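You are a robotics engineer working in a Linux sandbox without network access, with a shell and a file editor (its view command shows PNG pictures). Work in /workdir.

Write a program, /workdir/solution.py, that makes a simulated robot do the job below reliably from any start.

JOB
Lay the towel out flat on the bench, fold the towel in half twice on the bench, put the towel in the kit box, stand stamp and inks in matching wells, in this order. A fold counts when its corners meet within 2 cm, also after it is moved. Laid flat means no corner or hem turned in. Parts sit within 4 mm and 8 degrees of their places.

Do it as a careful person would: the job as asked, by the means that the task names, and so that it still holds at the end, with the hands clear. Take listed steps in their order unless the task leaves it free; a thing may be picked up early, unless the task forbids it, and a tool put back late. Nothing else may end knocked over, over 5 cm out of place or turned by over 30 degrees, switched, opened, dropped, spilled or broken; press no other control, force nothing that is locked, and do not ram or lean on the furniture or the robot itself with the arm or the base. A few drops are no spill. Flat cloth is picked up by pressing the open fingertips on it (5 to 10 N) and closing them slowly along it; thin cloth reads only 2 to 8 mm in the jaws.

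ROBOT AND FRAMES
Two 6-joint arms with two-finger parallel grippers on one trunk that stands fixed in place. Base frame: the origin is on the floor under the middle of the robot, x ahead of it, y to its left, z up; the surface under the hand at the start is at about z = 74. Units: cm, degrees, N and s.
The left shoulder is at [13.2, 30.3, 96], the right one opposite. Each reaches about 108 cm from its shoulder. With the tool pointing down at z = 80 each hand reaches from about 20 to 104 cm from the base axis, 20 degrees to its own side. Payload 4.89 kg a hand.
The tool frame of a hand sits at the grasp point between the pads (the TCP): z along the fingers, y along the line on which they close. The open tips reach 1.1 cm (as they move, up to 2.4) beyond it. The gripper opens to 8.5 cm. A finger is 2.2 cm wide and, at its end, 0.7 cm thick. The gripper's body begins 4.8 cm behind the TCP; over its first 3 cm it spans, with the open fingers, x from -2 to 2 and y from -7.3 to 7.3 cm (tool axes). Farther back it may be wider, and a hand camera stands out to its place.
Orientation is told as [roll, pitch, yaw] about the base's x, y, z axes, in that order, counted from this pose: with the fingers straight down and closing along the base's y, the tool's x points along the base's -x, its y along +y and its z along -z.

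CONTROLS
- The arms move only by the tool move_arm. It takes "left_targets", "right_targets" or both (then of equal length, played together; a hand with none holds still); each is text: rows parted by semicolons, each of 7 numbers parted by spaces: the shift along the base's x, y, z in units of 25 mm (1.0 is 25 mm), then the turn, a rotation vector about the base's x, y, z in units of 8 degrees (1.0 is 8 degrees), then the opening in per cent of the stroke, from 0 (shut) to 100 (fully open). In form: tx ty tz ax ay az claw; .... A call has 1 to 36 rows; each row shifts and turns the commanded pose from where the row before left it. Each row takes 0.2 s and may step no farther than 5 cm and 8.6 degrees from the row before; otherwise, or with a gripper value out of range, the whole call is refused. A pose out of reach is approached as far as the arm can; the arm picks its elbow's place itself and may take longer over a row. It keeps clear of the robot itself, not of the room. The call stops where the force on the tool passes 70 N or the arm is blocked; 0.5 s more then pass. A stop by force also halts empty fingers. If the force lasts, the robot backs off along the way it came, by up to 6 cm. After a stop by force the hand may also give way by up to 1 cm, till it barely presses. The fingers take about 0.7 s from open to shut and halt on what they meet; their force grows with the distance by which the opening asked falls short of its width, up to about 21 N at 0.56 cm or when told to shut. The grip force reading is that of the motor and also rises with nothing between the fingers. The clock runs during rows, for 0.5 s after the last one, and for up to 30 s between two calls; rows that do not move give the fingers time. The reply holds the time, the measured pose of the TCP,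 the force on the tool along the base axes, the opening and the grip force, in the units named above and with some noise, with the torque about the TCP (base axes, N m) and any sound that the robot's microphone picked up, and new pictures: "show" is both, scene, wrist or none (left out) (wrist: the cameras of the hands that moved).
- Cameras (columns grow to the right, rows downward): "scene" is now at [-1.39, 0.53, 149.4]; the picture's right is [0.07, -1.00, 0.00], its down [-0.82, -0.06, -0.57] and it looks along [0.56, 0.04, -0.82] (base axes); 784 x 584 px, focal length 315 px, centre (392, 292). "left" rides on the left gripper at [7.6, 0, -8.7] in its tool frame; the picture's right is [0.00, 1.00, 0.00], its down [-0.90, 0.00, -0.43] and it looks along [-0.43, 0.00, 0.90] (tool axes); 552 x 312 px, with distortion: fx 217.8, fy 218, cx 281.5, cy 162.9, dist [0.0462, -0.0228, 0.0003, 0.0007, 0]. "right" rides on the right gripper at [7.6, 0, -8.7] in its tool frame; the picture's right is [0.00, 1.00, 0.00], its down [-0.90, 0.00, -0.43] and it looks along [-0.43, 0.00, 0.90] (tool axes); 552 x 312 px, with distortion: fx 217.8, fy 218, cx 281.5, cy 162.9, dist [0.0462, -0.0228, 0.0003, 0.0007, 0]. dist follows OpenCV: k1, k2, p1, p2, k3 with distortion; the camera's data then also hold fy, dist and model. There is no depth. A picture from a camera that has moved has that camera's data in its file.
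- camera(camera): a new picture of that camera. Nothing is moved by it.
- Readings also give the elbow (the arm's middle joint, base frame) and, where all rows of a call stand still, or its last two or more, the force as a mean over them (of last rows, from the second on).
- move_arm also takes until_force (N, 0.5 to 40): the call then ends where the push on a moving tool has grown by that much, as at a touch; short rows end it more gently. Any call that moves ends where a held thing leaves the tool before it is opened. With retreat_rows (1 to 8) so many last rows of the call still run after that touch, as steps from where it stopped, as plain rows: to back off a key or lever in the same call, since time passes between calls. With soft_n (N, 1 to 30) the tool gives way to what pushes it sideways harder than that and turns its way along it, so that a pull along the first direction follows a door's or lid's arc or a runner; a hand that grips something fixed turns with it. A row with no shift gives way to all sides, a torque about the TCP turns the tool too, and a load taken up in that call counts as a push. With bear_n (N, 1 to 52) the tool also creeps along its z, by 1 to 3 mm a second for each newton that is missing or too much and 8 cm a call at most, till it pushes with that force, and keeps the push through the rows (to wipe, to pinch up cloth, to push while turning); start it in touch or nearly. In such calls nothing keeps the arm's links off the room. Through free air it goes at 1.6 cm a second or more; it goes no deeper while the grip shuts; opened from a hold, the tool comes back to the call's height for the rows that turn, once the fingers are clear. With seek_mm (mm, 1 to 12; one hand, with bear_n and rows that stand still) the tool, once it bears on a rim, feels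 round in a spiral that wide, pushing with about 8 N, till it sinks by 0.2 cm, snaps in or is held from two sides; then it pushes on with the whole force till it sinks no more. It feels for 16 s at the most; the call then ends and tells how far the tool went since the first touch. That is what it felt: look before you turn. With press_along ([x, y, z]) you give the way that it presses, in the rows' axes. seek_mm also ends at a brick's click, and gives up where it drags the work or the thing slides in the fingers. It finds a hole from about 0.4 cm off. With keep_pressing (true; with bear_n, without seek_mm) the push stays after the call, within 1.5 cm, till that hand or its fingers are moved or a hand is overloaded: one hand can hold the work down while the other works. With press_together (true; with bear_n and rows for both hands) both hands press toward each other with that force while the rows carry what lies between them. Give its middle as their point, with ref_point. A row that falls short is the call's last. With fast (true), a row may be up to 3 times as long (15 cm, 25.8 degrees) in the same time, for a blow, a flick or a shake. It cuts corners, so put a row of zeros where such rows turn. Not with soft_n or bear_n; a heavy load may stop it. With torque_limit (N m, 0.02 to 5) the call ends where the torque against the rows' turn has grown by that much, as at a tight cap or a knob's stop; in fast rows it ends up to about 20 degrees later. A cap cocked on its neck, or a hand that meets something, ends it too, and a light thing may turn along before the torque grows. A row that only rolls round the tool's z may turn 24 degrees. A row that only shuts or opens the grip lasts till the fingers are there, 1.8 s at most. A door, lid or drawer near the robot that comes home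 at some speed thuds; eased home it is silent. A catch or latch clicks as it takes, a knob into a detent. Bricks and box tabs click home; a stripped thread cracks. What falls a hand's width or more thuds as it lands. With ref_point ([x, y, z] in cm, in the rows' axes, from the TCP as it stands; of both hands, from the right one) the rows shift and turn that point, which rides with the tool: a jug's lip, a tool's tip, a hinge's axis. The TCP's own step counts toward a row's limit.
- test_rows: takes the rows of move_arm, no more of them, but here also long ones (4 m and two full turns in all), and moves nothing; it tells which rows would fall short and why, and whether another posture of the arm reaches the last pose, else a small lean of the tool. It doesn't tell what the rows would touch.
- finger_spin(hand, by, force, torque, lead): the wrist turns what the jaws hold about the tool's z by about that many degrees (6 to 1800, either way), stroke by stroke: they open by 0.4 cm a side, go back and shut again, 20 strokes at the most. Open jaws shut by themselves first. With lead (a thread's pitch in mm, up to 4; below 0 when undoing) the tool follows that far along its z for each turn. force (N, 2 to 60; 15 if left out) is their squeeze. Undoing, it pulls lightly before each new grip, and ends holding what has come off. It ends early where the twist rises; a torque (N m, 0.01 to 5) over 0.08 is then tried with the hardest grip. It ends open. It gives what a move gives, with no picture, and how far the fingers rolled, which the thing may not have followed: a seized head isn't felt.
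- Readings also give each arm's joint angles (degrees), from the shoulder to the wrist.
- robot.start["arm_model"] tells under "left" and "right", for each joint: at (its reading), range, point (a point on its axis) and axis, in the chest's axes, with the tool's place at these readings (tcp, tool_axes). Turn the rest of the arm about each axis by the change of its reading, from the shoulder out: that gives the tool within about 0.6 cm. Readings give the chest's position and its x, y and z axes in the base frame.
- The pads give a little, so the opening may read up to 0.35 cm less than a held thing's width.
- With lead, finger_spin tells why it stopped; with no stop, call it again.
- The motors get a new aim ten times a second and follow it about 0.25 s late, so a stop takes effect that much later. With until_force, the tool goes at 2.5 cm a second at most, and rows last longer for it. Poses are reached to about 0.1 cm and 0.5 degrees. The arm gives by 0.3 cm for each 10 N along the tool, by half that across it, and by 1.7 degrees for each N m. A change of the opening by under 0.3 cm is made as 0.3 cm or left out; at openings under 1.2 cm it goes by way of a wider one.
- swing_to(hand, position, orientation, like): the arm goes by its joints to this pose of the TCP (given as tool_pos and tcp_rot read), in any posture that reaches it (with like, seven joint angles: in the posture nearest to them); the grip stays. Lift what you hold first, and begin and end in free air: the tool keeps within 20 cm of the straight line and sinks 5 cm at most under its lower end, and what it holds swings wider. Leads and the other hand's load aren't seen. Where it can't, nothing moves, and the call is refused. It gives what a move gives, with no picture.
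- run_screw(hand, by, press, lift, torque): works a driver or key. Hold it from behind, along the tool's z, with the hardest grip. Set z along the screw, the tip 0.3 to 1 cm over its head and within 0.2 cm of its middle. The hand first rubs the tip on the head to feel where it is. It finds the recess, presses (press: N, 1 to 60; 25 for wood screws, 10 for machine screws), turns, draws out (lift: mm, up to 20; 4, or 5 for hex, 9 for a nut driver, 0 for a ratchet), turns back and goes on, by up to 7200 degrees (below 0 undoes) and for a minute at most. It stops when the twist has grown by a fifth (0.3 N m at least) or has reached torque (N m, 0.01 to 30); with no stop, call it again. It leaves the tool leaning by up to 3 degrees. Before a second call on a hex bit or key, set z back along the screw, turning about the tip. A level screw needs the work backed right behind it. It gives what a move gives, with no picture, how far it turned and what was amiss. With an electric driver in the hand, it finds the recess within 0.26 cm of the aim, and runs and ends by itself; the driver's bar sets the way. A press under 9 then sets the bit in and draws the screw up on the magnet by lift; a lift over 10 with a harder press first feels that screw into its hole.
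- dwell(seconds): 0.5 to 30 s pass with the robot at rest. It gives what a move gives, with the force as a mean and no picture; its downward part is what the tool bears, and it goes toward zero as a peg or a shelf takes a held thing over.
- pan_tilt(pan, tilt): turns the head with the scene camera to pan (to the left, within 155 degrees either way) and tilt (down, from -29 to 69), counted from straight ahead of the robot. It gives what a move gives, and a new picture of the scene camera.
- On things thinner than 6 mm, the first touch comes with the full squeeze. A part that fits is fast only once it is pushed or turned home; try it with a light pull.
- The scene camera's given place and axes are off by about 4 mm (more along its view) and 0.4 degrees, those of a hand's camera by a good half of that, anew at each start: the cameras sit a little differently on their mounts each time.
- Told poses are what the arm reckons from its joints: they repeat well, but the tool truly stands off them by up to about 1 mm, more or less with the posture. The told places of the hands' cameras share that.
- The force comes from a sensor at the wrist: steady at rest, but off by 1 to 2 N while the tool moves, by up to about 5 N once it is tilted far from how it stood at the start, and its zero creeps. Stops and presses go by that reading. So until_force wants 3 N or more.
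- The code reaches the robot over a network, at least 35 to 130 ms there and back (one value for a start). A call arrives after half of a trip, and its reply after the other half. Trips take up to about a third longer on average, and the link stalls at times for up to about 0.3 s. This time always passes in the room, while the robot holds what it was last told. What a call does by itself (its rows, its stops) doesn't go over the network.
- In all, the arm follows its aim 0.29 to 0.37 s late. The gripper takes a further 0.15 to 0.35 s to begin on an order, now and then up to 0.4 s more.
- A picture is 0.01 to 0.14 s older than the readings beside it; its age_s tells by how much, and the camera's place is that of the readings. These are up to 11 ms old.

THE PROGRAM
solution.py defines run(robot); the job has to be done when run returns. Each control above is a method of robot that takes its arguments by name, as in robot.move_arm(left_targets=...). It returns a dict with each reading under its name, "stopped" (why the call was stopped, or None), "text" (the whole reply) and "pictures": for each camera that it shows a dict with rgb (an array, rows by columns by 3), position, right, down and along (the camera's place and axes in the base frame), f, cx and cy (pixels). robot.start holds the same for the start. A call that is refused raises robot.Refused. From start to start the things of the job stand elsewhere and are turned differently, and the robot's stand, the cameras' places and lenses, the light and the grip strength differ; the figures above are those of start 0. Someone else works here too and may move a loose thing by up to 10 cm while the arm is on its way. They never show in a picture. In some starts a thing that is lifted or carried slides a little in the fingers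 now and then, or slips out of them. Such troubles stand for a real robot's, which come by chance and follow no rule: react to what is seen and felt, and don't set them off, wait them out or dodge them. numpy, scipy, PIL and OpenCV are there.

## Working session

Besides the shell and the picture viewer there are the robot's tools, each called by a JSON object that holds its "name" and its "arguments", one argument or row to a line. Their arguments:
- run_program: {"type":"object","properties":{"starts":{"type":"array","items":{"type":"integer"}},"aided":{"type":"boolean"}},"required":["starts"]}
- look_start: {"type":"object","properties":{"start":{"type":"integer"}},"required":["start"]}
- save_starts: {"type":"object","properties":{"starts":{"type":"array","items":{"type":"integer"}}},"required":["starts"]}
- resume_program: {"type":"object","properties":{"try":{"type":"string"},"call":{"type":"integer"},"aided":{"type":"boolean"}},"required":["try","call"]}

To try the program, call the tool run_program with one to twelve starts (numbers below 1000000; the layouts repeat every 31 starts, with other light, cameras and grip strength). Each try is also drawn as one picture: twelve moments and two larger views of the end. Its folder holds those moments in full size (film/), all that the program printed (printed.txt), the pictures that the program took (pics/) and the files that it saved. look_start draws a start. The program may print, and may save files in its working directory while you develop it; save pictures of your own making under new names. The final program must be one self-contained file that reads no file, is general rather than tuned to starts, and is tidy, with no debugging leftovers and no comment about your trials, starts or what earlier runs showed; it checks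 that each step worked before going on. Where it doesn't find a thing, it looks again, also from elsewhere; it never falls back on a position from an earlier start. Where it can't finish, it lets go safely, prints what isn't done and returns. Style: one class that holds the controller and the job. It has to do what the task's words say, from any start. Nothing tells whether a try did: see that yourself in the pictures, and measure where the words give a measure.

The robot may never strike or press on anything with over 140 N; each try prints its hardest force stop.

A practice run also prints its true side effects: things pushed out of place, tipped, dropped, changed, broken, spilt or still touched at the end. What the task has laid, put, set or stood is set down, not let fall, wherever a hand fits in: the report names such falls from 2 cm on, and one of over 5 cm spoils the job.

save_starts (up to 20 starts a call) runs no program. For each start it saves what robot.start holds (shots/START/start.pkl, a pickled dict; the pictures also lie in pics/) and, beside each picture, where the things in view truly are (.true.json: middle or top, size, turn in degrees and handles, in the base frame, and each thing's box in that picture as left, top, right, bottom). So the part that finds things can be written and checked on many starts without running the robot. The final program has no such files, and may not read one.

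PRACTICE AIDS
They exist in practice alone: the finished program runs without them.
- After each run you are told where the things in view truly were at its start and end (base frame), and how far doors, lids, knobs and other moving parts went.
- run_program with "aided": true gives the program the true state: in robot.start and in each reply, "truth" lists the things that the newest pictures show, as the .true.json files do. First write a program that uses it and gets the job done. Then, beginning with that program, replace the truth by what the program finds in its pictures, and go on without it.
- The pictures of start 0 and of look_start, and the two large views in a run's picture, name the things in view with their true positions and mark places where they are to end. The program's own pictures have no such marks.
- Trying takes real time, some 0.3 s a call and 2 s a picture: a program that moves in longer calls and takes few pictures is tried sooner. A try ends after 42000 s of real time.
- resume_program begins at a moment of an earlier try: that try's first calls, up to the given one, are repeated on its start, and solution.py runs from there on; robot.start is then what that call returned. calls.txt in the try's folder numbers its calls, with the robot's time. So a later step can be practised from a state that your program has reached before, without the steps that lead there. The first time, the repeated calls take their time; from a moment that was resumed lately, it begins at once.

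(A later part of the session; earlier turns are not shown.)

```bash
cd /workdir; cat > tmp/e3.py <<'E'
import sys; sys.path.insert(0,'dev')
from ed import *
s=open('src/60_fold.py').read()
s=s[:s.index('    def sight(')]+'''    def sight(self, corner, pictures):
        """Where the two edges of a corner meet, now that the towel has been drawn along."""
        shape = self.silhouette(pictures, corner.point, 13, 0.07)
        tip, axes = self.same_tip(shape, corner, 7.0).point, np.array([corner.aside, corner.ahead])
        local = (shape.outline[~shape.cut] - tip) @ axes.T
        for axis, (beyond, along) in zip(axes, (local.T, local.T[::-1])):
            edge = beyond[(abs(beyond) < 2.2) & (abs(along + 4.5) < 2.2)]
            tip = tip + np.median(np.append(edge, 0.0)) * axis
        return tip

    def end_hold(self, corners, out, bite, layers, later):
        """Grips on an end of the folded towel, each hand by one of its corners; or None.

        The wrists stay free for the place and the turn that come `later`.
        """
        left, options = self.unit(corners["left"] - corners["right"]), {}
        roll, (place, turn) = self.roll_over(layers * LAYER, bite + 0.8), later
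        for hand, corner in corners.items():
            middle, base = corner - SIDE[hand] * INSET * left - (bite - 0.8) / 2 * out, self.arms[hand].base[:2]
            turns = np.array([0, turn + self.heading(middle - base) - self.heading(place - base)])
            options[hand] = [SimpleNamespace(pose=pose, out=out, bite=bite, cost=(np.hypot(*pose[4:6]) / 20) ** 2,
                                             shut=pose + [*-(bite + 0.8) / 2 * out, 0, 0, *roll * out])
                             for pose in self.stances(hand, middle, out, roll, bite + 0.8, (1, -1))
                             if abs(self.posture(hand, pose).twist + turns).max() < WRIST_RANGE - 18]
        grips = self.cheapest(options, bite + 0.8)
        return grips and SimpleNamespace(grips=grips, out=out, bite=bite, turn=turn, layers=layers,
                                         middle=sum(corners.values()) / 2 - bite * out,
                                         cost=sum(grip.cost for grip in grips.values()))

    def side_by_side(self, hold, point, z, turn=0.0, lean=0.0):
        """Options that put a held end's middle at a point, leaning as nearly as wished; or None."""
        spin, options = np.array([self.toward(turn), self.toward(turn + 90)]), {hand: [] for hand in HANDS}
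        for (hand, grip), by in product(hold.grips.items(), product(range(-40, 41, 8), repeat=2)):
            pose = self.at(point + (grip.shut[:2] - hold.middle) @ spin, z, grip.shut[3] + turn,
                           grip.shut[4:6] @ spin + lean + by)
            if np.hypot(*pose[4:6]) < 56 and self.comfortable(hand, pose) and self.headroom(pose, 2.0) > 0.6:
                joints = self.posture(hand, pose)
                if joints.corner[2] > BENCH_Z + 14 and joints.knuckle[0] > 27:
                    options[hand].append(SimpleNamespace(pose=pose, cost=(np.hypot(*by) / 20) ** 2))
        return self.cheapest(options, 2.0)

    def pair_poses(self, *placing):
        chosen = self.side_by_side(*placing)
        if chosen is None:
            raise RuntimeError("the hands have no room beside each other")
        return {hand: option.pose for hand, option in chosen.items()}

    def take_end(self, hold):
        """Pinch an end.  If a hand hasn't got all its layers, let go again and give False."""
        self.pinch(hold.grips, hold.layers * LAYER)
        if min(map(self.width, HANDS)) > self.least[hold.layers]:
            return True
        self.release_end([*(hold.bite + 0.5) * hold.out, 0.0])
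        return False

    def release_end(self, back):
        """Open both hands, draw them back off the cloth, and part them."""
        self.set_jaws(HANDS, max(map(self.width, HANDS)) + 1.2)
        left = self.unit((self.pose("left") - self.pose("right"))[:2])
        poses = {hand: self.pose(hand) + [*back, 0, 0, 0] for hand in HANDS}
        self.move({hand: [pose, self.raised(pose, 4), self.shifted(pose, 10 * SIDE[hand] * left, BENCH_Z + 12)]
                   for hand, pose in poses.items()}, step=2.0)

    def crosswise_plans(self, shape, bite):
        """The ways to take either end of the strip, draw it along, and lay it on the other end."""
        corners = self.corners_of(shape)
        for end, side in product(HANDS, (FAR, NEAR)):
            moving, lying = ({"left": corners[side][own].point, "right": corners[-side][own].point}
                             for own in (end, OTHER[end]))
            lifted, goal = corners[FAR][end], corners[FAR][OTHER[end]]
            out = self.unit(lifted.point - goal.point)
            hold = self.end_hold(moving, out, bite, 2, (shape.centre, 0.0))
            for drag in range(0, 37, 6) if hold else ():
                drawn = {hand: point + drag * out for hand, point in lying.items()}
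                if self.elbow_room(np.linspace(*drawn.values(), 5) + PAD_LONG * out).min() < 2.0:
                    break
                offset = hold.middle + 2 * bite * out - lifted.point
                again = self.boxing_hold(drawn.values(), -out, bite)
                laid = again and self.side_by_side(hold, goal.point + drag * out + offset, BENCH_Z + 2, 0, 44 * out)
                if laid:
                    cost = hold.cost + again.cost + sum(option.cost for option in laid.values()) + drag / 15
                    yield SimpleNamespace(hold=hold, offset=offset, cost=cost,
                                          goal=self.changed(goal, point=goal.point + drag * out))

    def fold_crosswise(self, tolerance):
        """Fold the strip end over end.  Gives the way from the new crease to the open end."""
        for bite in self.bites2:
            shape = self.scan(self.inspect(TOWEL_LONG, PAD_SHORT, tolerance))
            plan = min(self.crosswise_plans(shape, bite), key=lambda plan: plan.cost, default=None)
            if plan and self.take_end(plan.hold):
                self.turn_over(plan.hold, plan.goal, plan.offset)
                return -plan.hold.out
        raise RuntimeError("the end of the folded towel could not be pinched")

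    def turn_over(self, hold, goal, offset):
        """Lift the strip's end, see where the other end has got to, and lay the one on the other."""
        way = TOWEL_LONG - 2 * hold.bite
        scale = way / (TOWEL_SHORT - 2 * INSET)

        def follow(profile):
            stops = [self.pair_poses(hold, goal.point + offset + (1 - share) * way * hold.out,
                                     BENCH_Z + max(scale * height, 2.0), 0,
                                     np.interp(share, (0.6, 0.9), (0, 44)) * hold.out)
                     for share, height in profile]
            self.carry({hand: [stop[hand] for stop in stops] for hand in HANDS}, step=2.0)

        for profile in (FOLD_RISE[1:] + FOLD_TOP, FOLD_TOP):
            follow(profile)
            goal.point = self.sight(goal, list(map(self.picture, HANDS)))
        follow(FOLD_FALL)
        self.release_end([*-(hold.bite + 0.5) * hold.out, 0.3])
        self.towel_near = goal.point + offset + (PAD_LONG / 2 - hold.bite) * hold.out

    # ------------------------------------------------------------------ into the box

    def boxing_hold(self, corners, out, bite):
        """The best hold on the open end of the twice folded towel; or None."""
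        across = self.heading(self.box.across * np.sign(self.box.across[1]))
        holds = [self.end_hold({"left": left, "right": right}, out, bite, 4,
                               (self.box.bay, self.wrap(across - self.heading(left - right))))
                 for left, right in permutations(corners)]
        return min(filter(None, holds), key=lambda hold: hold.cost, default=None)

    def box_towel(self, way, tolerance):
        """Lay the folded towel in the bay by its open end, so that its corners can't shift."""
        for bite in self.bites4:
            self.find_box()
            self.mark_obstacles()
            corners = sorted(self.box_round(self.inspect(PAD_LONG, PAD_SHORT, tolerance)).corners, key=way.dot)
            hold = self.boxing_hold(corners[2:], self.unit(np.dot([-1, -1, 1, 1], corners)), bite)
            if hold and self.take_end(hold):
                self.lower_into_bay(hold)
                self.find_box()
                shape = self.inspect(PAD_LONG, PAD_SHORT, tolerance + 1.5)
                if self.depth_in_bay(shape.outline).min() < -1.0:
                    raise RuntimeError("the towel hangs over the wall of the box")
                return
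        raise RuntimeError("the folded towel could not be picked up")

    def lower_into_bay(self, hold):
        """Carry the hanging towel to one end of the bay, and lay it down toward the other."""
        way = self.box.along * np.copysign(1, self.box.along[0] * (50 - self.box.bay[0]))
        drop = PAD_LONG - hold.bite
        entry, goal = self.box.bay - 14.0 * way, self.box.bay + (12.4 - hold.bite) * way
        stops = [self.pair_poses(hold, hold.middle + share * (entry - hold.middle), BENCH_Z + drop + 8,
                                 share * hold.turn) for share in np.linspace(0, 1, 5)]
        self.carry({hand: [stop[hand] for stop in stops] for hand in HANDS}, step=2.5, ease=4)
        stops = [self.pair_poses(hold, entry + share * (goal - entry), TRAY_Z + 1.7 + height * drop, hold.turn,
                                 -36 * share * way) for share, height in BAY_FALL]
        self.carry({hand: [stop[hand] for stop in stops] for hand in HANDS}, step=1.5, ease=3)
        self.release_end([*0.6 * hold.bite * way, 0.8 * hold.bite])
        self.towel_near = self.box.bay
'''
s=s.replace("self.sight(goal, [self.picture(hand)]) + 0.5 * goal.size * goal.out","self.sight(goal, [self.picture(hand)])")
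open('src/60_fold.py','w').write(s+'\n')
sub('00_head.py','BAY_FALL = ((0.25, 20.0), (0.6, 14.0), (0.91, 5.5), (1.0, 2.0))','BAY_FALL = ((0.06, 1.0), (0.25, 0.84), (0.6, 0.55), (0.9, 0.15), (1.0, 0.0))    # shares of way and drop')
F='50_towel_hold.py'
method(F,'stance',''); method('10_arm.py','workable','')
method(F,'fetch','''    def fetch(self, shape):
        """Take the towel by its middle and set it down where its corners can be got at."""
        grips = [SimpleNamespace(hand=hand, pose=pose, out=out, bite=6.0)
                 for hand in HANDS for out in self.toward(np.arange(0, 180, 30)).T
                 for pose in self.stances(hand, shape.centre, out, 0.0, 6.8)]
        grip = min(grips, key=lambda grip: np.hypot(*grip.pose[4:6]) + abs(grip.pose[3]) / 30, default=None)
        if grip is None:
            raise RuntimeError("the towel is out of reach")
        self.pinch({grip.hand: grip})
        self.lift([grip.hand], 45, step=3.0)
        self.put_down()
''')
s=open('dev/harness.py').read()
s=s.replace("'scoop_at','scan'","'iron_at','scan'")
a=s.index("        if name=='scoop_at'"); b=s.index("        if name=='spread'")
s=s[:a]+"""        if name=='iron_at': log('>> SCOOP',n0,self.n,*[f"{h[0]} {r1(f.flaw.point)} {round(self.heading(f.out))} {f.flaw.size:.1f}".replace(', ',',') for h,f in a[0].items()],'passes',None)
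"""+s[b:]
open('dev/harness.py','w').write(s)
open('dev/gaps.py','w').write(open('dev/gaps.py').read().split('def after')[0]+'''def after(name,tag,look=False):
    f=getattr(Dev,name)
    def wrapper(self,*a,**k):
        hands=a[0] if isinstance(a[0] if a else 0,dict) else HANDS
        if self.phase and name.startswith('release'):
            for h in hands: self.call('camera',camera=h)
            gaps(self,self.phase+'.hold'); log('>> w',*[(h[0],self.width(h),0) for h in hands])
        r=f(self,*a,**k)
        if self.phase:
            if look:
                for h in hands: self.call('camera',camera=h)
            gaps(self,self.phase+'.'+tag)
            if name=='find_towel':
                b=self.box_round(r); b and log('>> BOX',self.n,b.sides,b.missing,round(b.stray,1))
            if name=='pinch': log('>> w',*[(h[0],self.width(h),float(g.bite),round(np.hypot(*g.pose[4:6]))) for h,g in a[0].items()])
            if name=='sight' and 'towel' in self.truth:
                K=np.array(self.truth['towel']['own_corners'])[:,:2]-r; log('>> SIGHT',self.n,r1(r-a[0].point),[r1([k@a[0].aside,k@a[0].ahead]) for k in K if np.linalg.norm(k)<5])
        return r
    setattr(Dev,name,wrapper)
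Dev.phase=''
after('release','rel',False); after('release_end','rel',False); after('find_towel','see'); after('pinch','pin',True)
after('iron_at','br',True); after('sight','top')
''')
open('dev/x.py','w').write('''@guarded
def run(j):
    j.survey(); log('>> @site',j.site.centre,j.site.angle); k0=int(j.box.centre[0]/5+j.box.centre[1]/5); j.least={2:.2,4:.25}
    for k in range(5):
        j.phase=''; shape=j.lay_flat(); j.bites2,j.bites4=(((3.0,4.0,4.6),(3.4,4.4)),((3.8,4.6),(4.2,5.0)),((4.6,4.0),(5.0,5.6)))[(k+k0)%3]; log('>> FLAT',j.n,round(j.state['time']),'bites',j.bites2[0],j.bites4[0])
        try:
            j.phase='f1'; j.fold_lengthwise(shape)
            j.phase='f2'; h=j.fold_crosswise(3.5)
            j.phase='bx'; j.box_towel(h,4); log('>> BOXED',j.n,round(j.state['time']))
        except RuntimeError as e:
            log('>> ERR',j.n,str(e)[:100]); j.phase=''; j.put_down()
        j.laid=[]; j.phase=''
        try:
            shape=j.find_towel()
            if shape.area<.6*TOWEL_AREA: j.fetch(shape)
        except RuntimeError: j.put_down()
class Late(Exception): pass
_ft=Dev.find_towel
def _limited(self,*a):
    if self.state['time']>(1050 if self.phase else 800): raise Late()
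    return _ft(self,*a)
Dev.find_towel=_limited
Dev.limit=1100
Dev.smooth_out=lambda j,s,t:KitJob.smooth_out(j,s,t if j.state['time']<330 else 2.4)
def _carry(j,paths,**k):
    KitJob.carry(j,paths,**k)
    if j.phase=='bx': j.picture('scene'); gaps(j,'bx.mv')
Dev.carry=_carry
''')
s=open('tmp/fake.py').read()
s=s[:s.index("if __name__")].replace("j.wing=5.5","j.least={2:.2,4:.25}; j.bites2=(3.4,); j.bites4=(4.,)").replace("min(j.low,2)","min(j.low-.3,1.5)")+'''if __name__=='__main__':
  import time
  for s in map(int,sys.argv[1:]):
    j=fake(s); j.shape=shp(j,j.on_site(0,0),j.site.left,47.3,34.4); o=[]
    j.spread(j.best_pair(j.shape))
    fl=list(j.flaws_of(j.shape))
    for f in fl: f.size=2.
    o.append(''.join(str(sum(bool(list(j.ironing_stands(h,f))) for h in HANDS)) for f in fl))
    j.iron(fl[::3]); j.sight=lambda c,p:c.point; t=time.time()
    j.fold_lengthwise(j.shape); j.shape=shp(j,j.towel_near,j.site.left,47.3,17.2)
    te,re=j.take_end,j.release_end; P=lambda:o.append(str([j.pose(h)[[0,1,3,4,5]].round().astype(int).tolist() for h in HANDS]).replace(' ',''))
    j.take_end=lambda h:(te(h),P())[0]; j.release_end=lambda b:(P(),re(b))
    try:
        j.W=.6; h=j.fold_crosswise(2); j.shape=shp(j,j.towel_near,j.site.left,23.6,17.2); j.box_towel(h,2)
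    except RuntimeError as e: o.append(str(e)[4:24])
    print(s,j.site.centre,j.site.angle,round(j.T),round(time.time()-t),round(j.low,1),*o,flush=True)
'''
open('tmp/fake.py','w').write(s)
E
python3 tmp/e3.py; dev/build.sh dev/harness.py dev/gaps.py dev/x.py; (python3 tmp/fake.py 0 1 3 4 5 6 7 8 9 11 > tmp/o1 2>&1 &  python3 tmp/fake.py 12 15 16 17 18 22 25 26 29 2 > tmp/o2 2>&1; wait); cat tmp/o1 tmp/o2 | cut -c1-260
```

```text
0 [82.  5.] 0.0 140 2 2.2 11222222221221 [[79,25,0,-21,-3],[68,25,0,16,-3]] hands have no room b
['fold_crosswise', 'turn_over', '<lambda>', 'release_end', 'move'] 0.3 [ 67.5  26.1  81.7  -0.  -28.  -44. ] [ 51.3  26.1  81.7   0.   17.4 -32.6]
['fold_crosswise', 'turn_over', '<lambda>', 'release_end', 'move'] -2.0 [ 69.1  26.1  82.6  -0.  -28.  -44. ] [ 49.6  26.1  82.6   0.   16.9 -33.3]
['fold_crosswise', 'turn_over', '<lambda>', 'release_end', 'move'] -4.5 [ 70.8  26.1  83.6  -0.  -28.  -44. ] [ 48.   26.1  83.6   0.   16.3 -34.1]
['fold_crosswise', 'turn_over', '<lambda>', 'release_end', 'move'] -6.9 [ 72.5  26.1  84.6  -0.  -28.  -44. ] [ 46.3  26.1  84.6   0.   15.8 -34.9]
['fold_crosswise', 'turn_over', '<lambda>', 'release_end', 'move'] -9.4 [ 74.2  26.1  85.5  -0.  -28.  -44. ] [ 44.6  26.1  85.5   0.   15.3 -35.6]
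['fold_crosswise', 'turn_over', '<lambda>', 'release_end', 'move'] -10.4 [ 75.   26.1  86.   -0.  -28.  -44. ] [ 43.7  26.1  86.    0.   15.  -36. ]
1 [66. 20.] 0.0 203 4 -10.4 11222222222221 [[65,0,0,-28,3],[54,0,0,7,3]] [[65,22,0,-28,-44],[54,22,0,15,-36]] [[54,22,0,14,-6],[66,22,180,0,-6]] [[50,-16,-90,20,-22],[50,-28,90,28,-8]] towel hangs over the
['fold_crosswise', 'turn_over', '<lambda>', 'release_end', 'move'] 0.1 [ 67.5  29.1  81.7  -0.  -28.  -44. ] [ 51.3  29.2  81.7   0.   16.8 -25.3]
['fold_crosswise', 'turn_over', '<lambda>', 'release_end', 'move'] -2.3 [ 69.1  29.1  82.6  -0.  -28.  -44. ] [ 49.6  29.2  82.6   0.   16.4 -25.9]
['fold_crosswise', 'turn_over', '<lambda>', 'release_end', 'move'] -4.6 [ 70.8  29.1  83.6  -0.  -28.  -44. ] [ 48.   29.2  83.6   0.   16.  -26.5]
['fold_crosswise', 'turn_over', '<lambda>', 'release_end', 'move'] -7.0 [ 72.5  29.1  84.6  -0.  -28.  -44. ] [ 46.3  29.2  84.6   0.   15.6 -27.1]
['fold_crosswise', 'turn_over', '<lambda>', 'release_end', 'move'] -9.5 [ 74.2  29.1  85.5  -0.  -28.  -44. ] [ 44.6  29.2  85.5   0.   15.2 -27.7]
['fold_crosswise', 'turn_over', '<lambda>', 'release_end', 'move'] -10.5 [ 75.1  29.1  86.   -0.  -28.  -44. ] [ 43.7  29.2  86.    0.   15.  -28. ]
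3 [66. 29.] 0.0 203 3 -10.5 11122222222221 [[65,9,0,-28,3],[54,9,0,7,3]] [[65,25,0,-28,-44],[54,25,0,15,-28]] [[54,25,0,21,-6],[67,25,180,7,-6]] [[50,-6,-90,20,-21],[50,-18,90,28,-7]] towel hangs over the
['fold_crosswise', 'turn_over', '<lambda>', 'release_end', 'move'] -0.6 [ 71.5  34.2  81.7  -0.  -28.  -44. ] [ 55.3  34.1  81.7  -0.   25.9 -15.8]
['fold_crosswise', 'turn_over', '<lambda>', 'release_end', 'move'] -3.2 [ 73.1  34.2  82.6  -0.  -28.  -44. ] [ 53.6  34.1  82.6  -0.   25.2 -16.7]
['fold_crosswise', 'turn_over', '<lambda>', 'release_end', 'move'] -5.9 [ 74.8  34.2  83.6  -0.  -28.  -44. ] [ 52.   34.1  83.6  -0.   24.6 -17.7]
['fold_crosswise', 'turn_over', '<lambda>', 'release_end', 'move'] -8.4 [ 76.5  34.2  84.6  -0.  -28.  -44. ] [ 50.3  34.1  84.6  -0.   24.  -18.6]
['fold_crosswise', 'turn_over', '<lambda>', 'release_end', 'move'] -11.1 [ 78.2  34.2  85.5  -0.  -28.  -44. ] [ 48.6  34.1  85.5  -0.   23.3 -19.5]
4 [70. 34.] 0.0 211 3 -11.1 11112222222211 [[69,14,0,-28,3],[58,14,0,7,3]] [[69,30,0,-28,-44],[58,30,0,23,-20]] [[69,30,0,-28,-6],[58,30,0,7,-6]] [[55,-1,90,12,-28],[55,-12,90,28,7]] towel hangs over the
['fold_crosswise', 'turn_over', '<lambda>', 'release_end', 'move'] 0.3 [ 85.5  27.1  84.6   0.   -0.  -44. ] [ 58.7  27.2  84.6   0.   35.4 -27.6]
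['fold_crosswise', 'turn_over', '<lambda>', 'release_end', 'move'] -2.2 [ 87.2  27.1  85.5   0.   -0.  -44. ] [ 57.   27.2  85.5   0.   35.1 -27.9]
['fold_crosswise', 'turn_over', '<lambda>', 'release_end', 'move'] -3.5 [ 88.   27.1  86.    0.   -0.  -44. ] [ 56.1  27.2  86.    0.   35.  -28. ]
5 [79. 15.] 0.0 203 3 -3.6 11222222222221 [[78,-5,0,0,3],[66,-5,0,35,3]] [[78,23,0,0,-44],[66,23,0,35,-28]] [[77,23,0,-28,-6],[66,23,0,7,-6]] [[65,-21,90,12,-28],[65,-32,90,28,7]] towel hangs over the
['fold_crosswise', 'turn_over', '<lambda>', 'release_end', 'move'] -0.2 [ 73.1  25.1  82.6   0.  -28.  -44. ] [ 53.6  25.2  82.6  -0.    8.9 -25.6]
['fold_crosswise', 'turn_over', '<lambda>', 'release_end', 'move'] -2.7 [ 74.8  25.1  83.6   0.  -28.  -44. ] [ 52.   25.2  83.6  -0.    8.3 -26.3]
['fold_crosswise', 'turn_over', '<lambda>', 'release_end', 'move'] -5.3 [ 76.5  25.1  84.6   0.  -28.  -44. ] [ 50.3  25.2  84.6  -0.    7.8 -27. ]
['fold_crosswise', 'turn_over', '<lambda>', 'release_end', 'move'] -7.5 [ 78.2  25.1  85.5   0.  -28.  -44. ] [ 48.6  25.2  85.5  -0.    7.3 -27.7]
['fold_crosswise', 'turn_over', '<lambda>', 'release_end', 'move'] -8.6 [ 79.   25.1  86.    0.  -28.  -44. ] [ 47.7  25.2  86.   -0.    7.  -28. ]
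['travel', 'make_way', 'park', 'go', 'move'] -9.2 [ 79.   25.1  86.    0.  -28.  -44. ] [ 47.7  25.2  86.8  -0.    4.1 -16.4]
6 [70. 25.] 0.0 205 3 -9.2 11122222222221 [[69,5,0,-28,3],[58,5,0,7,3]] [[69,21,0,-28,-44],[58,21,0,7,-28]] [[69,21,0,-28,-6],[58,21,0,7,-6]] [[55,-11,90,12,-28],[55,-22,90,28,7]] towel hangs over the
['fold_crosswise', 'turn_over', '<lambda>', 'release_end', 'move'] 0.6 [ 67.5  25.2  81.7  -0.  -28.  -44. ] [ 51.3  25.1  81.7   0.   16.6 -33.8]
['fold_crosswise', 'turn_over', '<lambda>', 'release_end', 'move'] -1.7 [ 69.1  25.2  82.6  -0.  -28.  -44. ] [ 49.6  25.1  82.6   0.   16.2 -34.3]
['fold_crosswise', 'turn_over', '<lambda>', 'release_end', 'move'] -4.2 [ 70.8  25.2  83.6  -0.  -28.  -44. ] [ 48.   25.1  83.6   0.   15.9 -34.8]
['fold_crosswise', 'turn_over', '<lambda>', 'release_end', 'move'] -6.6 [ 72.5  25.2  84.6  -0.  -28.  -44. ] [ 46.3  25.1  84.6   0.   15.5 -35.3]
['fold_crosswise', 'turn_over', '<lambda>', 'release_end', 'move'] -9.0 [ 74.2  25.2  85.5  -0.  -28.  -44. ] [ 44.6  25.1  85.5   0.   15.2 -35.8]
['fold_crosswise', 'turn_over', '<lambda>', 'release_end', 'move'] -10.0 [ 75.   25.2  86.   -0.  -28.  -44. ] [ 43.7  25.1  86.    0.   15.  -36. ]
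7 [66. 25.] 0.0 204 3 -10.0 11222222222221 [[65,5,0,-28,3],[54,5,0,7,3]] [[65,21,0,-28,-44],[54,21,0,15,-36]] [[54,21,0,21,-6],[66,21,180,0,-6]] [[45,-11,-90,20,-21],[45,-23,90,20,-8]] towel hangs over the
['fold_crosswise', 'turn_over', '<lambda>', 'release_end', 'move'] 1.3 [ 71.1  21.4  79.2 -15.  -38.4 -35.3] [ 60.2  24.3  79.2 -15.   13.8 -25.4]
['fold_crosswise', 'turn_over', '<lambda>', 'release_end', 'move'] -0.3 [ 71.9  21.2  80.7 -15.  -38.  -35.4] [ 59.4  24.5  80.7 -15.   13.8 -25.4]
['fold_crosswise', 'turn_over', '<lambda>', 'release_end', 'move'] -2.8 [ 73.4  20.8  81.7 -15.  -37.1 -35.7] [ 57.9  24.9  81.7 -15.   13.5 -25.7]
['fold_crosswise', 'turn_over', '<lambda>', 'release_end', 'move'] -5.5 [ 75.1  20.3  82.6 -15.  -36.1 -36. ] [ 56.2  25.4  82.6 -15.   13.2 -26. ]
['fold_crosswise', 'turn_over', '<lambda>', 'release_end', 'move'] -8.5 [ 76.7  19.9  83.6 -15.  -35.2 -36.3] [ 54.6  25.8  83.6 -15.   12.9 -26.4]
['fold_crosswise', 'turn_over', '<lambda>', 'release_end', 'move'] -11.5 [ 78.3  19.5  84.6 -15.  -34.2 -36.6] [ 53.   26.3  84.6 -15.   12.5 -26.7]
8 [72. 21.] -15.0 203 3 -11.5 11122222222221 [[66,2,-15,-26,10],[55,5,-15,8,1]] [[70,18,-15,-38,-35],[59,21,-15,11,-28]] [[59,20,-15,19,-12],[71,17,165,5,-8]] [[52,-11,-90,-20,-21],[52,-23,90,-28,-7]] towel hangs over the
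['fold_crosswise', 'turn_over', '<lambda>', 'release_end', 'move'] -0.3 [ 78.1  26.1  82.6  -0.  -21.  -44. ] [ 59.1  26.2  82.6  -0.   31.6 -32.9]
['fold_crosswise', 'turn_over', '<lambda>', 'release_end', 'move'] -3.1 [ 79.8  26.1  83.6  -0.  -21.  -44. ] [ 57.4  26.2  83.6  -0.   30.8 -33.8]
['fold_crosswise', 'turn_over', '<lambda>', 'release_end', 'move'] -6.1 [ 81.5  26.1  84.6  -0.  -21.  -44. ] [ 55.7  26.2  84.6  -0.   30.1 -34.7]
['fold_crosswise', 'turn_over', '<lambda>', 'release_end', 'move'] -9.1 [ 83.2  26.1  85.5  -0.  -21.  -44. ] [ 54.   26.2  85.5  -0.   29.4 -35.6]
['fold_crosswise', 'turn_over', '<lambda>', 'release_end', 'move'] -10.8 [ 84.   26.1  86.   -0.  -21.  -44. ] [ 53.1  26.2  86.   -0.   29.  -36. ]
9 [75. 20.] 0.0 208 3 -10.8 11222222222221 [[74,0,0,-21,3],[63,0,0,21,3]] [[74,22,0,-21,-44],[63,22,0,29,-36]] [[74,22,0,-28,-6],[63,22,0,7,-6]] [[60,-16,90,12,-28],[60,-27,90,28,7]] towel hangs over the
11 [77.  5.] 0.0 195 4 2.5 12222222221222 [[76,25,0,-28,-3],[65,25,0,7,-3]] [[76,15,0,-20,28],[65,15,0,15,44]] [[76,15,0,-28,6],[65,15,0,7,6]] [[47,4,90,-12,-28],[47,-7,90,-28,7]] towel hangs over the
['fold_crosswise', 'turn_over', '<lambda>', 'release_end', 'move'] 0.0 [ 79.1  24.1  82.6  -0.  -21.  -44. ] [ 60.1  24.1  82.6  -0.   30.5 -34.3]
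['fold_crosswise', 'turn_over', '<lambda>', 'release_end', 'move'] -2.8 [ 80.8  24.1  83.6  -0.  -21.  -44. ] [ 58.4  24.1  83.6  -0.   30.1 -34.8]
['fold_crosswise', 'turn_over', '<lambda>', 'release_end', 'move'] -5.6 [ 82.5  24.1  84.6  -0.  -21.  -44. ] [ 56.7  24.1  84.6   0.   29.6 -35.3]
['fold_crosswise', 'turn_over', '<lambda>', 'release_end', 'move'] -8.7 [ 84.2  24.1  85.5  -0.  -21.  -44. ] [ 55.   24.1  85.5   0.   29.2 -35.8]
['fold_crosswise', 'turn_over', '<lambda>', 'release_end', 'move'] -9.9 [ 85.1  24.1  86.   -0.  -21.  -44. ] [ 54.1  24.1  86.    0.   29.  -36. ]
['travel', 'make_way', 'park', 'go', 'move'] -10.3 [ 85.1  24.1  86.   -0.  -21.  -44. ] [ 54.2  24.1  86.2   0.   26.5 -32.9]
['travel', 'make_way', 'park', 'go', 'move'] -11.2 [ 85.1  24.1  86.   -0.  -21.  -44. ] [ 54.1  24.1  86.9  -0.   16.5 -20.5]
12 [76. 24.] 0.0 199 3 -11.2 11122222222211 [[75,4,0,-21,3],[64,4,0,21,3]] [[75,20,0,-21,-44],[64,20,0,29,-36]] [[75,20,0,-28,-6],[64,20,0,7,-6]] [[47,24,90,-12,-28],[47,13,90,-28,7]] towel hangs over the
['fold_crosswise', 'turn_over', '<lambda>', 'release_end', 'move'] -0.2 [ 81.1  25.2  82.6   0.  -20.7 -44.1] [ 62.1  25.1  82.6   0.   23.5 -25.3]
['fold_crosswise', 'turn_over', '<lambda>', 'release_end', 'move'] -3.1 [ 82.8  25.2  83.6   0.  -20.5 -44.1] [ 60.4  25.1  83.6   0.   22.8 -26. ]
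['fold_crosswise', 'turn_over', '<lambda>', 'release_end', 'move'] -6.3 [ 84.5  25.2  84.6   0.  -20.4 -44.1] [ 58.7  25.1  84.6   0.   22.1 -26.8]
['fold_crosswise', 'turn_over', '<lambda>', 'release_end', 'move'] -10.2 [ 86.2  25.2  85.5   0.  -20.2 -44.2] [ 57.   25.1  85.5   0.   21.4 -27.6]
['travel', 'make_way', 'park', 'go', 'move'] -11.5 [ 87.1  25.2  86.    0.  -20.2 -44.2] [ 56.1  25.1  86.2   0.   18.6 -24.8]
15 [79. 25.] 0.0 212 3 -11.5 11112222222211 [[77,5,0,-21,3],[66,5,0,21,3]] [[77,21,0,-21,-44],[66,21,0,21,-28]] [[77,21,0,-28,-6],[66,21,0,7,-6]] [[65,-11,90,12,-28],[65,-22,90,28,7]] towel hangs over the
16 [87.  7.] 0.0 146 2 2.9 11222222221111 [[84,27,0,-14,-3],[73,27,0,29,-3]] hands have no room b
['fold_crosswise', 'turn_over', '<lambda>', 'release_end', 'move'] 0.4 [ 83.9  28.2  82.6  -5.  -16.3 -42.9] [ 65.   29.8  82.6  -5.   35.  -19. ]
['fold_crosswise', 'turn_over', '<lambda>', 'release_end', 'move'] -2.4 [ 85.6  28.   83.6  -5.  -15.7 -43. ] [ 63.3  30.   83.6  -5.   34.1 -19.9]
['fold_crosswise', 'turn_over', '<lambda>', 'release_end', 'move'] -5.7 [ 87.3  27.9  84.6  -5.  -15.1 -43.1] [ 61.6  30.1  84.6  -5.   33.3 -20.9]
['fold_crosswise', 'turn_over', '<lambda>', 'release_end', 'move'] -9.5 [ 89.   27.7  85.5  -5.  -14.5 -43.2] [ 59.9  30.3  85.5  -5.   32.5 -21.8]
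['fold_crosswise', 'turn_over', '<lambda>', 'release_end', 'move'] -10.6 [ 89.8  27.6  86.   -5.  -14.2 -43.2] [ 59.1  30.3  86.   -5.   32.1 -22.3]
17 [84. 28.] -5.0 212 2 -10.9 11112222222111 [[78,8,-5,-14,4],[67,9,-5,28,1]] [[80,25,-5,-18,-43],[69,26,-5,32,-22]] [[79,24,-5,-21,-5],[69,25,-5,14,-8]] [[70,-6,90,20,-21],[70,-17,90,20,23]] towel hangs over the
18 [87.  4.] 0.0 146 2 2.7 11222222211111 [[84,24,0,-21,-3],[73,24,0,19,-3]] hands have no room b
['iron', 'iron_at', 'touch_down', 'travel', 'move'] 1.3 [102.7  61.3  80.8 -35.1  19.9  -9.8] [60.6 48.9 80.8 60.  19.6 35. ]
['iron', 'iron_at', 'touch_down', 'travel', 'move'] -1.2 [102.7  61.3  82.1 -35.1  17.7  -2.1] [60.6 48.9 82.1 60.  19.3 33.1]
['iron', 'iron_at', 'touch_down', 'travel', 'move'] -2.3 [102.1  61.7  82.9 -33.8  16.    2.5] [60.9 48.5 82.9 63.  19.4 31.3]
22 [78. 52.] -30.0 132 1 -2.3 11111122222111 end of the folded to
['fold_crosswise', 'turn_over', '<lambda>', 'release_end', 'move'] 0.4 [ 68.1  22.1  82.6  -0.  -28.  -44. ] [ 48.6  22.2  82.6  -0.    7.5 -35.3]
['fold_crosswise', 'turn_over', '<lambda>', 'release_end', 'move'] -2.0 [ 69.8  22.1  83.6  -0.  -28.  -44. ] [ 47.   22.2  83.6  -0.    7.4 -35.5]
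['fold_crosswise', 'turn_over', '<lambda>', 'release_end', 'move'] -4.4 [ 71.5  22.1  84.6  -0.  -28.  -44. ] [ 45.3  22.2  84.6  -0.    7.2 -35.7]
['fold_crosswise', 'turn_over', '<lambda>', 'release_end', 'move'] -6.7 [ 73.2  22.1  85.5  -0.  -28.  -44. ] [ 43.6  22.2  85.5  -0.    7.1 -35.9]
['fold_crosswise', 'turn_over', '<lambda>', 'release_end', 'move'] -7.8 [ 74.1  22.1  86.   -0.  -28.  -44. ] [ 42.7  22.2  86.   -0.    7.  -36. ]
25 [65. 10.] 0.0 202 4 -7.8 12222222222222 [[64,-10,0,-28,3],[53,-10,0,7,3]] [[64,18,0,-28,-44],[53,18,0,7,-36]] [[53,18,0,14,-6],[64,18,180,-7,-6]] [[50,-26,-90,28,-6],[50,-37,90,12,7]] towel hangs over the
['fold_crosswise', 'turn_over', '<lambda>', 'release_end', 'move'] -0.7 [ 78.4  25.8  81.7 -15.  -28.5 -35.7] [ 62.9  29.9  81.7 -15.   23.6 -15.1]
['fold_crosswise', 'turn_over', '<lambda>', 'release_end', 'move'] -3.4 [ 80.1  25.3  82.6 -15.  -27.2 -36. ] [ 61.2  30.4  82.6 -15.   23.1 -15.5]
['fold_crosswise', 'turn_over', '<lambda>', 'release_end', 'move'] -6.1 [ 81.7  24.9  83.6 -15.  -25.8 -36.3] [ 59.6  30.8  83.6 -15.   22.7 -16. ]
['fold_crosswise', 'turn_over', '<lambda>', 'release_end', 'move'] -9.2 [ 83.3  24.5  84.6 -15.  -24.5 -36.6] [ 58.   31.3  84.6 -15.   22.2 -16.4]
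['fold_crosswise', 'turn_over', '<lambda>', 'release_end', 'move'] -11.3 [ 85.   24.   85.5 -15.  -23.1 -36.9] [ 56.3  31.7  85.5 -15.   21.8 -16.8]
26 [77. 26.] -15.0 211 3 -11.3 11112222222211 [[71,7,-15,-26,10],[60,10,-15,8,1]] [[75,23,-15,-30,-35],[64,26,-15,19,-20]] [[75,22,-15,-22,-1],[64,25,-15,19,-12]] [[57,-6,90,-20,-21],[57,-17,90,-20,21]] towel hangs over the
['fold_crosswise', 'turn_over', '<lambda>', 'release_end', 'move'] 0.3 [ 50.7 -17.1  84.6   0.   35.   36. ] [ 77.5 -17.1  84.6   0.   -8.   44. ]
['fold_crosswise', 'turn_over', '<lambda>', 'release_end', 'move'] -1.7 [ 49.  -17.1  85.5   0.   35.   36. ] [ 79.2 -17.1  85.5   0.   -8.   44. ]
['fold_crosswise', 'turn_over', '<lambda>', 'release_end', 'move'] -2.6 [ 48.2 -17.1  86.    0.   35.   36. ] [ 80.  -17.1  86.    0.   -8.   44. ]
29 [70. -5.] 0.0 175 4 -2.6 22222222221222 [[58,15,0,35,-3],[70,15,0,0,-3]] [[58,-13,0,35,36],[70,-13,0,-8,44]] [[69,-13,-180,-7,6],[58,-13,0,14,6]] hands have no room b
2 [82.  1.] 0.0 195 4 2.2 12222222221121 [[79,21,0,-28,-3],[68,21,0,7,-3]] [[79,17,0,-20,20],[68,17,0,7,44]] [[79,17,0,-21,6],[68,17,0,21,6]] [[52,24,90,-20,-21],[52,13,90,-20,21]] towel hangs over the
```

```bash
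cd /workdir; cat > tmp/e4.py <<'E'
import sys; sys.path.insert(0,'dev')
from ed import *
F='60_fold.py'
sub(F,'''        left = self.unit((self.pose("left") - self.pose("right"))[:2])
        poses = {hand: self.pose(hand) + [*back''','''        poses = {hand: self.pose(hand) + [*back''')
sub(F,'self.shifted(pose, 10 * SIDE[hand] * left, BENCH_Z + 12)','self.shifted(pose, (0, 14 * SIDE[hand]), BENCH_Z + 12)')
sub(F,'self.raised(pose, 4), self','self.shifted(pose, z=BENCH_Z + 9), self')
sub(F,'self.elbow_room(hem).min() - 2)','self.elbow_room(hem).min() - 1)')
method(F,'side_by_side','''    def side_by_side(self, hold, point, z, turn=0.0, lean=0.0):
        """Options that put a held end's middle at a point, leaning as nearly as wished; or None."""
        spin, options = np.array([self.toward(turn), self.toward(turn + 90)]), {}
        for hand, grip in hold.grips.items():
            wish = self.at(point + (grip.shut[:2] - hold.middle) @ spin, z, grip.shut[3] + turn,
                           grip.shut[4:6] @ spin + lean)
            options[hand] = list(self.leanings(hand, self.leaned(hand, wish) if z > BENCH_Z + 10 else wish))
        return self.cheapest(options, 2.0)

    def leanings(self, hand, wish):
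        """The ways to hold the fingertips where they are wished, clear of bench and trunk."""
        for by in product(range(-40, 41, 8), repeat=2):
            pose = wish + [0, 0, 0, 0, *by]
            if np.hypot(*pose[4:6]) < 54 + pose[2] - BENCH_Z and self.comfortable(hand, pose, 0.7):
                joints = self.posture(hand, pose)
                if joints.corner[2] > BENCH_Z + 14 and joints.knuckle[0] > 27 and self.headroom(pose, 2.0) > 0.6:
                    yield SimpleNamespace(pose=pose, cost=(np.hypot(*by) / 20) ** 2)
''')
s=open('dev/off.py').read()
s=s.replace("    j.mark_obstacles(); j.site=j.choose_site(); return j","""    j.mark_obstacles()
    import glob
    cs=[c for c in sorted(glob.glob('/workdir/runs/0[3-9]*_start%d/ctx00*.pkl'%s))]
    if cs:
        d=pickle.load(open(cs[-1],'rb')); j.bench,j.box,j.parts=d['bench'],d['box'],d['parts']
    j.real=bool(cs); j.site=j.choose_site(); return j""")
open('dev/off.py','w').write(s)
s=open('tmp/fake.py').read().replace("min(j.low-.3,1.5)","min(j.low-3,0.5)").replace("print(s,j.site","print(s,'R'*j.real,j.site").replace("o.append(str(e)[4:24])","o.append(str(e)[4:9])")
open('tmp/fake.py','w').write(s)
E
python3 tmp/e4.py; dev/build.sh dev/harness.py dev/gaps.py dev/x.py; (python3 tmp/fake.py 0 1 3 4 5 6 7 8 9 11 > tmp/o1 2>&1 &  python3 tmp/fake.py 12 15 16 17 18 22 25 26 29 2 > tmp/o2 2>&1; wait); cat tmp/o1 tmp/o2 | sed 's/\[\[.*\]\] towel/ok/' | cut -c1-260
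```

```text
0 R [82.  1.] 0.0 197 4 2.4 12222022221121 ok
1 R [68. 19.] 0.0 201 4 2.1 11222222222221 ok
3 R [66. 29.] 0.0 202 3 2.4 11122222222221 ok
4 R [69. 34.] 0.0 212 3 1.9 11112222222211 ok
Traceback (most recent call last):
  File "/workdir/tmp/fake.py", line 30, in <module>
    j=fake(s); j.shape=shp(j,j.on_site(0,0),j.site.left,47.3,34.4); o=[]
  File "/workdir/tmp/fake.py", line 9, in fake
    j=job(s); j.T=0; j.low=99; j.W=0.19; j.least={2:.2,4:.25}; j.bites2=(3.4,); j.bites4=(4.,)
  File "/workdir/dev/off.py", line 18, in job
    j.real=bool(cs); j.site=j.choose_site(); return j
                            ~~~~~~~~~~~~~^^
  File "/workdir/dev/core.py", line 770, in choose_site
    self.bench.depth - (outline @ self.bench.back).max(axis=1) - 7.0]
    ^^^^^^^^^^^^^^^^
AttributeError: 'types.SimpleNamespace' object has no attribute 'depth'
12 R [76. 25.] 0.0 200 3 2.6 11122222222211 ok
Traceback (most recent call last):
  File "/workdir/tmp/fake.py", line 30, in <module>
    j=fake(s); j.shape=shp(j,j.on_site(0,0),j.site.left,47.3,34.4); o=[]
  File "/workdir/tmp/fake.py", line 9, in fake
    j=job(s); j.T=0; j.low=99; j.W=0.19; j.least={2:.2,4:.25}; j.bites2=(3.4,); j.bites4=(4.,)
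  File "/workdir/dev/off.py", line 18, in job
    j.real=bool(cs); j.site=j.choose_site(); return j
                            ~~~~~~~~~~~~~^^
  File "/workdir/dev/core.py", line 770, in choose_site
    self.bench.depth - (outline @ self.bench.back).max(axis=1) - 7.0]
    ^^^^^^^^^^^^^^^^
AttributeError: 'types.SimpleNamespace' object has no attribute 'depth'
```

```bash
cd /workdir; sed -i "s/    if cs:$/    cs=[c for c in cs if hasattr(pickle.load(open(c,'rb'))['bench'],'depth')] if len(cs)<4 else cs\n    if cs:/" dev/off.py; (python3 tmp/fake.py 5 6 7 8 9 11 2 > tmp/o1 2>&1 &  python3 tmp/fake.py 15 16 17 18 22 25 26 29 > tmp/o2 2>&1; wait); cat tmp/o1 tmp/o2 | sed 's/\[\[.*\]\] towel/ok/' | cut -c1-260
```

```text
5  [79. 15.] 0.0 204 3 1.9 11222222222221 ok
6  [70. 25.] 0.0 206 3 2.4 11122222222221 ok
7 R [66. 24.] 0.0 203 3 2.4 11222222222221 ok
8  [72. 21.] -15.0 203 3 0.2 11122222222221 ok
9 R [74. 20.] 0.0 206 3 2.4 11222222222221 ok
11  [77.  5.] 0.0 198 4 2.1 12222222221222 ok
2  [82.  1.] 0.0 197 3 2.5 12222222221121 ok
15  [79. 25.] 0.0 212 3 2.1 11112222222211 ok
16  [87.  7.] 0.0 203 3 2.2 11222222221111 ok
17 R [86. 29.] -10.0 214 3 -1.7 11111222222111 ok
18  [87.  4.] 0.0 202 3 1.9 11222222211111 ok
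22 R [90.  0.] 0.0 187 3 2.0 11222222211101 ok
25  [65. 10.] 0.0 202 4 2.4 12222222222222 ok
26 R [77. 25.] -15.0 212 3 1.2 11112222222211 ok
29 R [71. -6.] 0.0 196 4 1.9 22222222221222 ok
```

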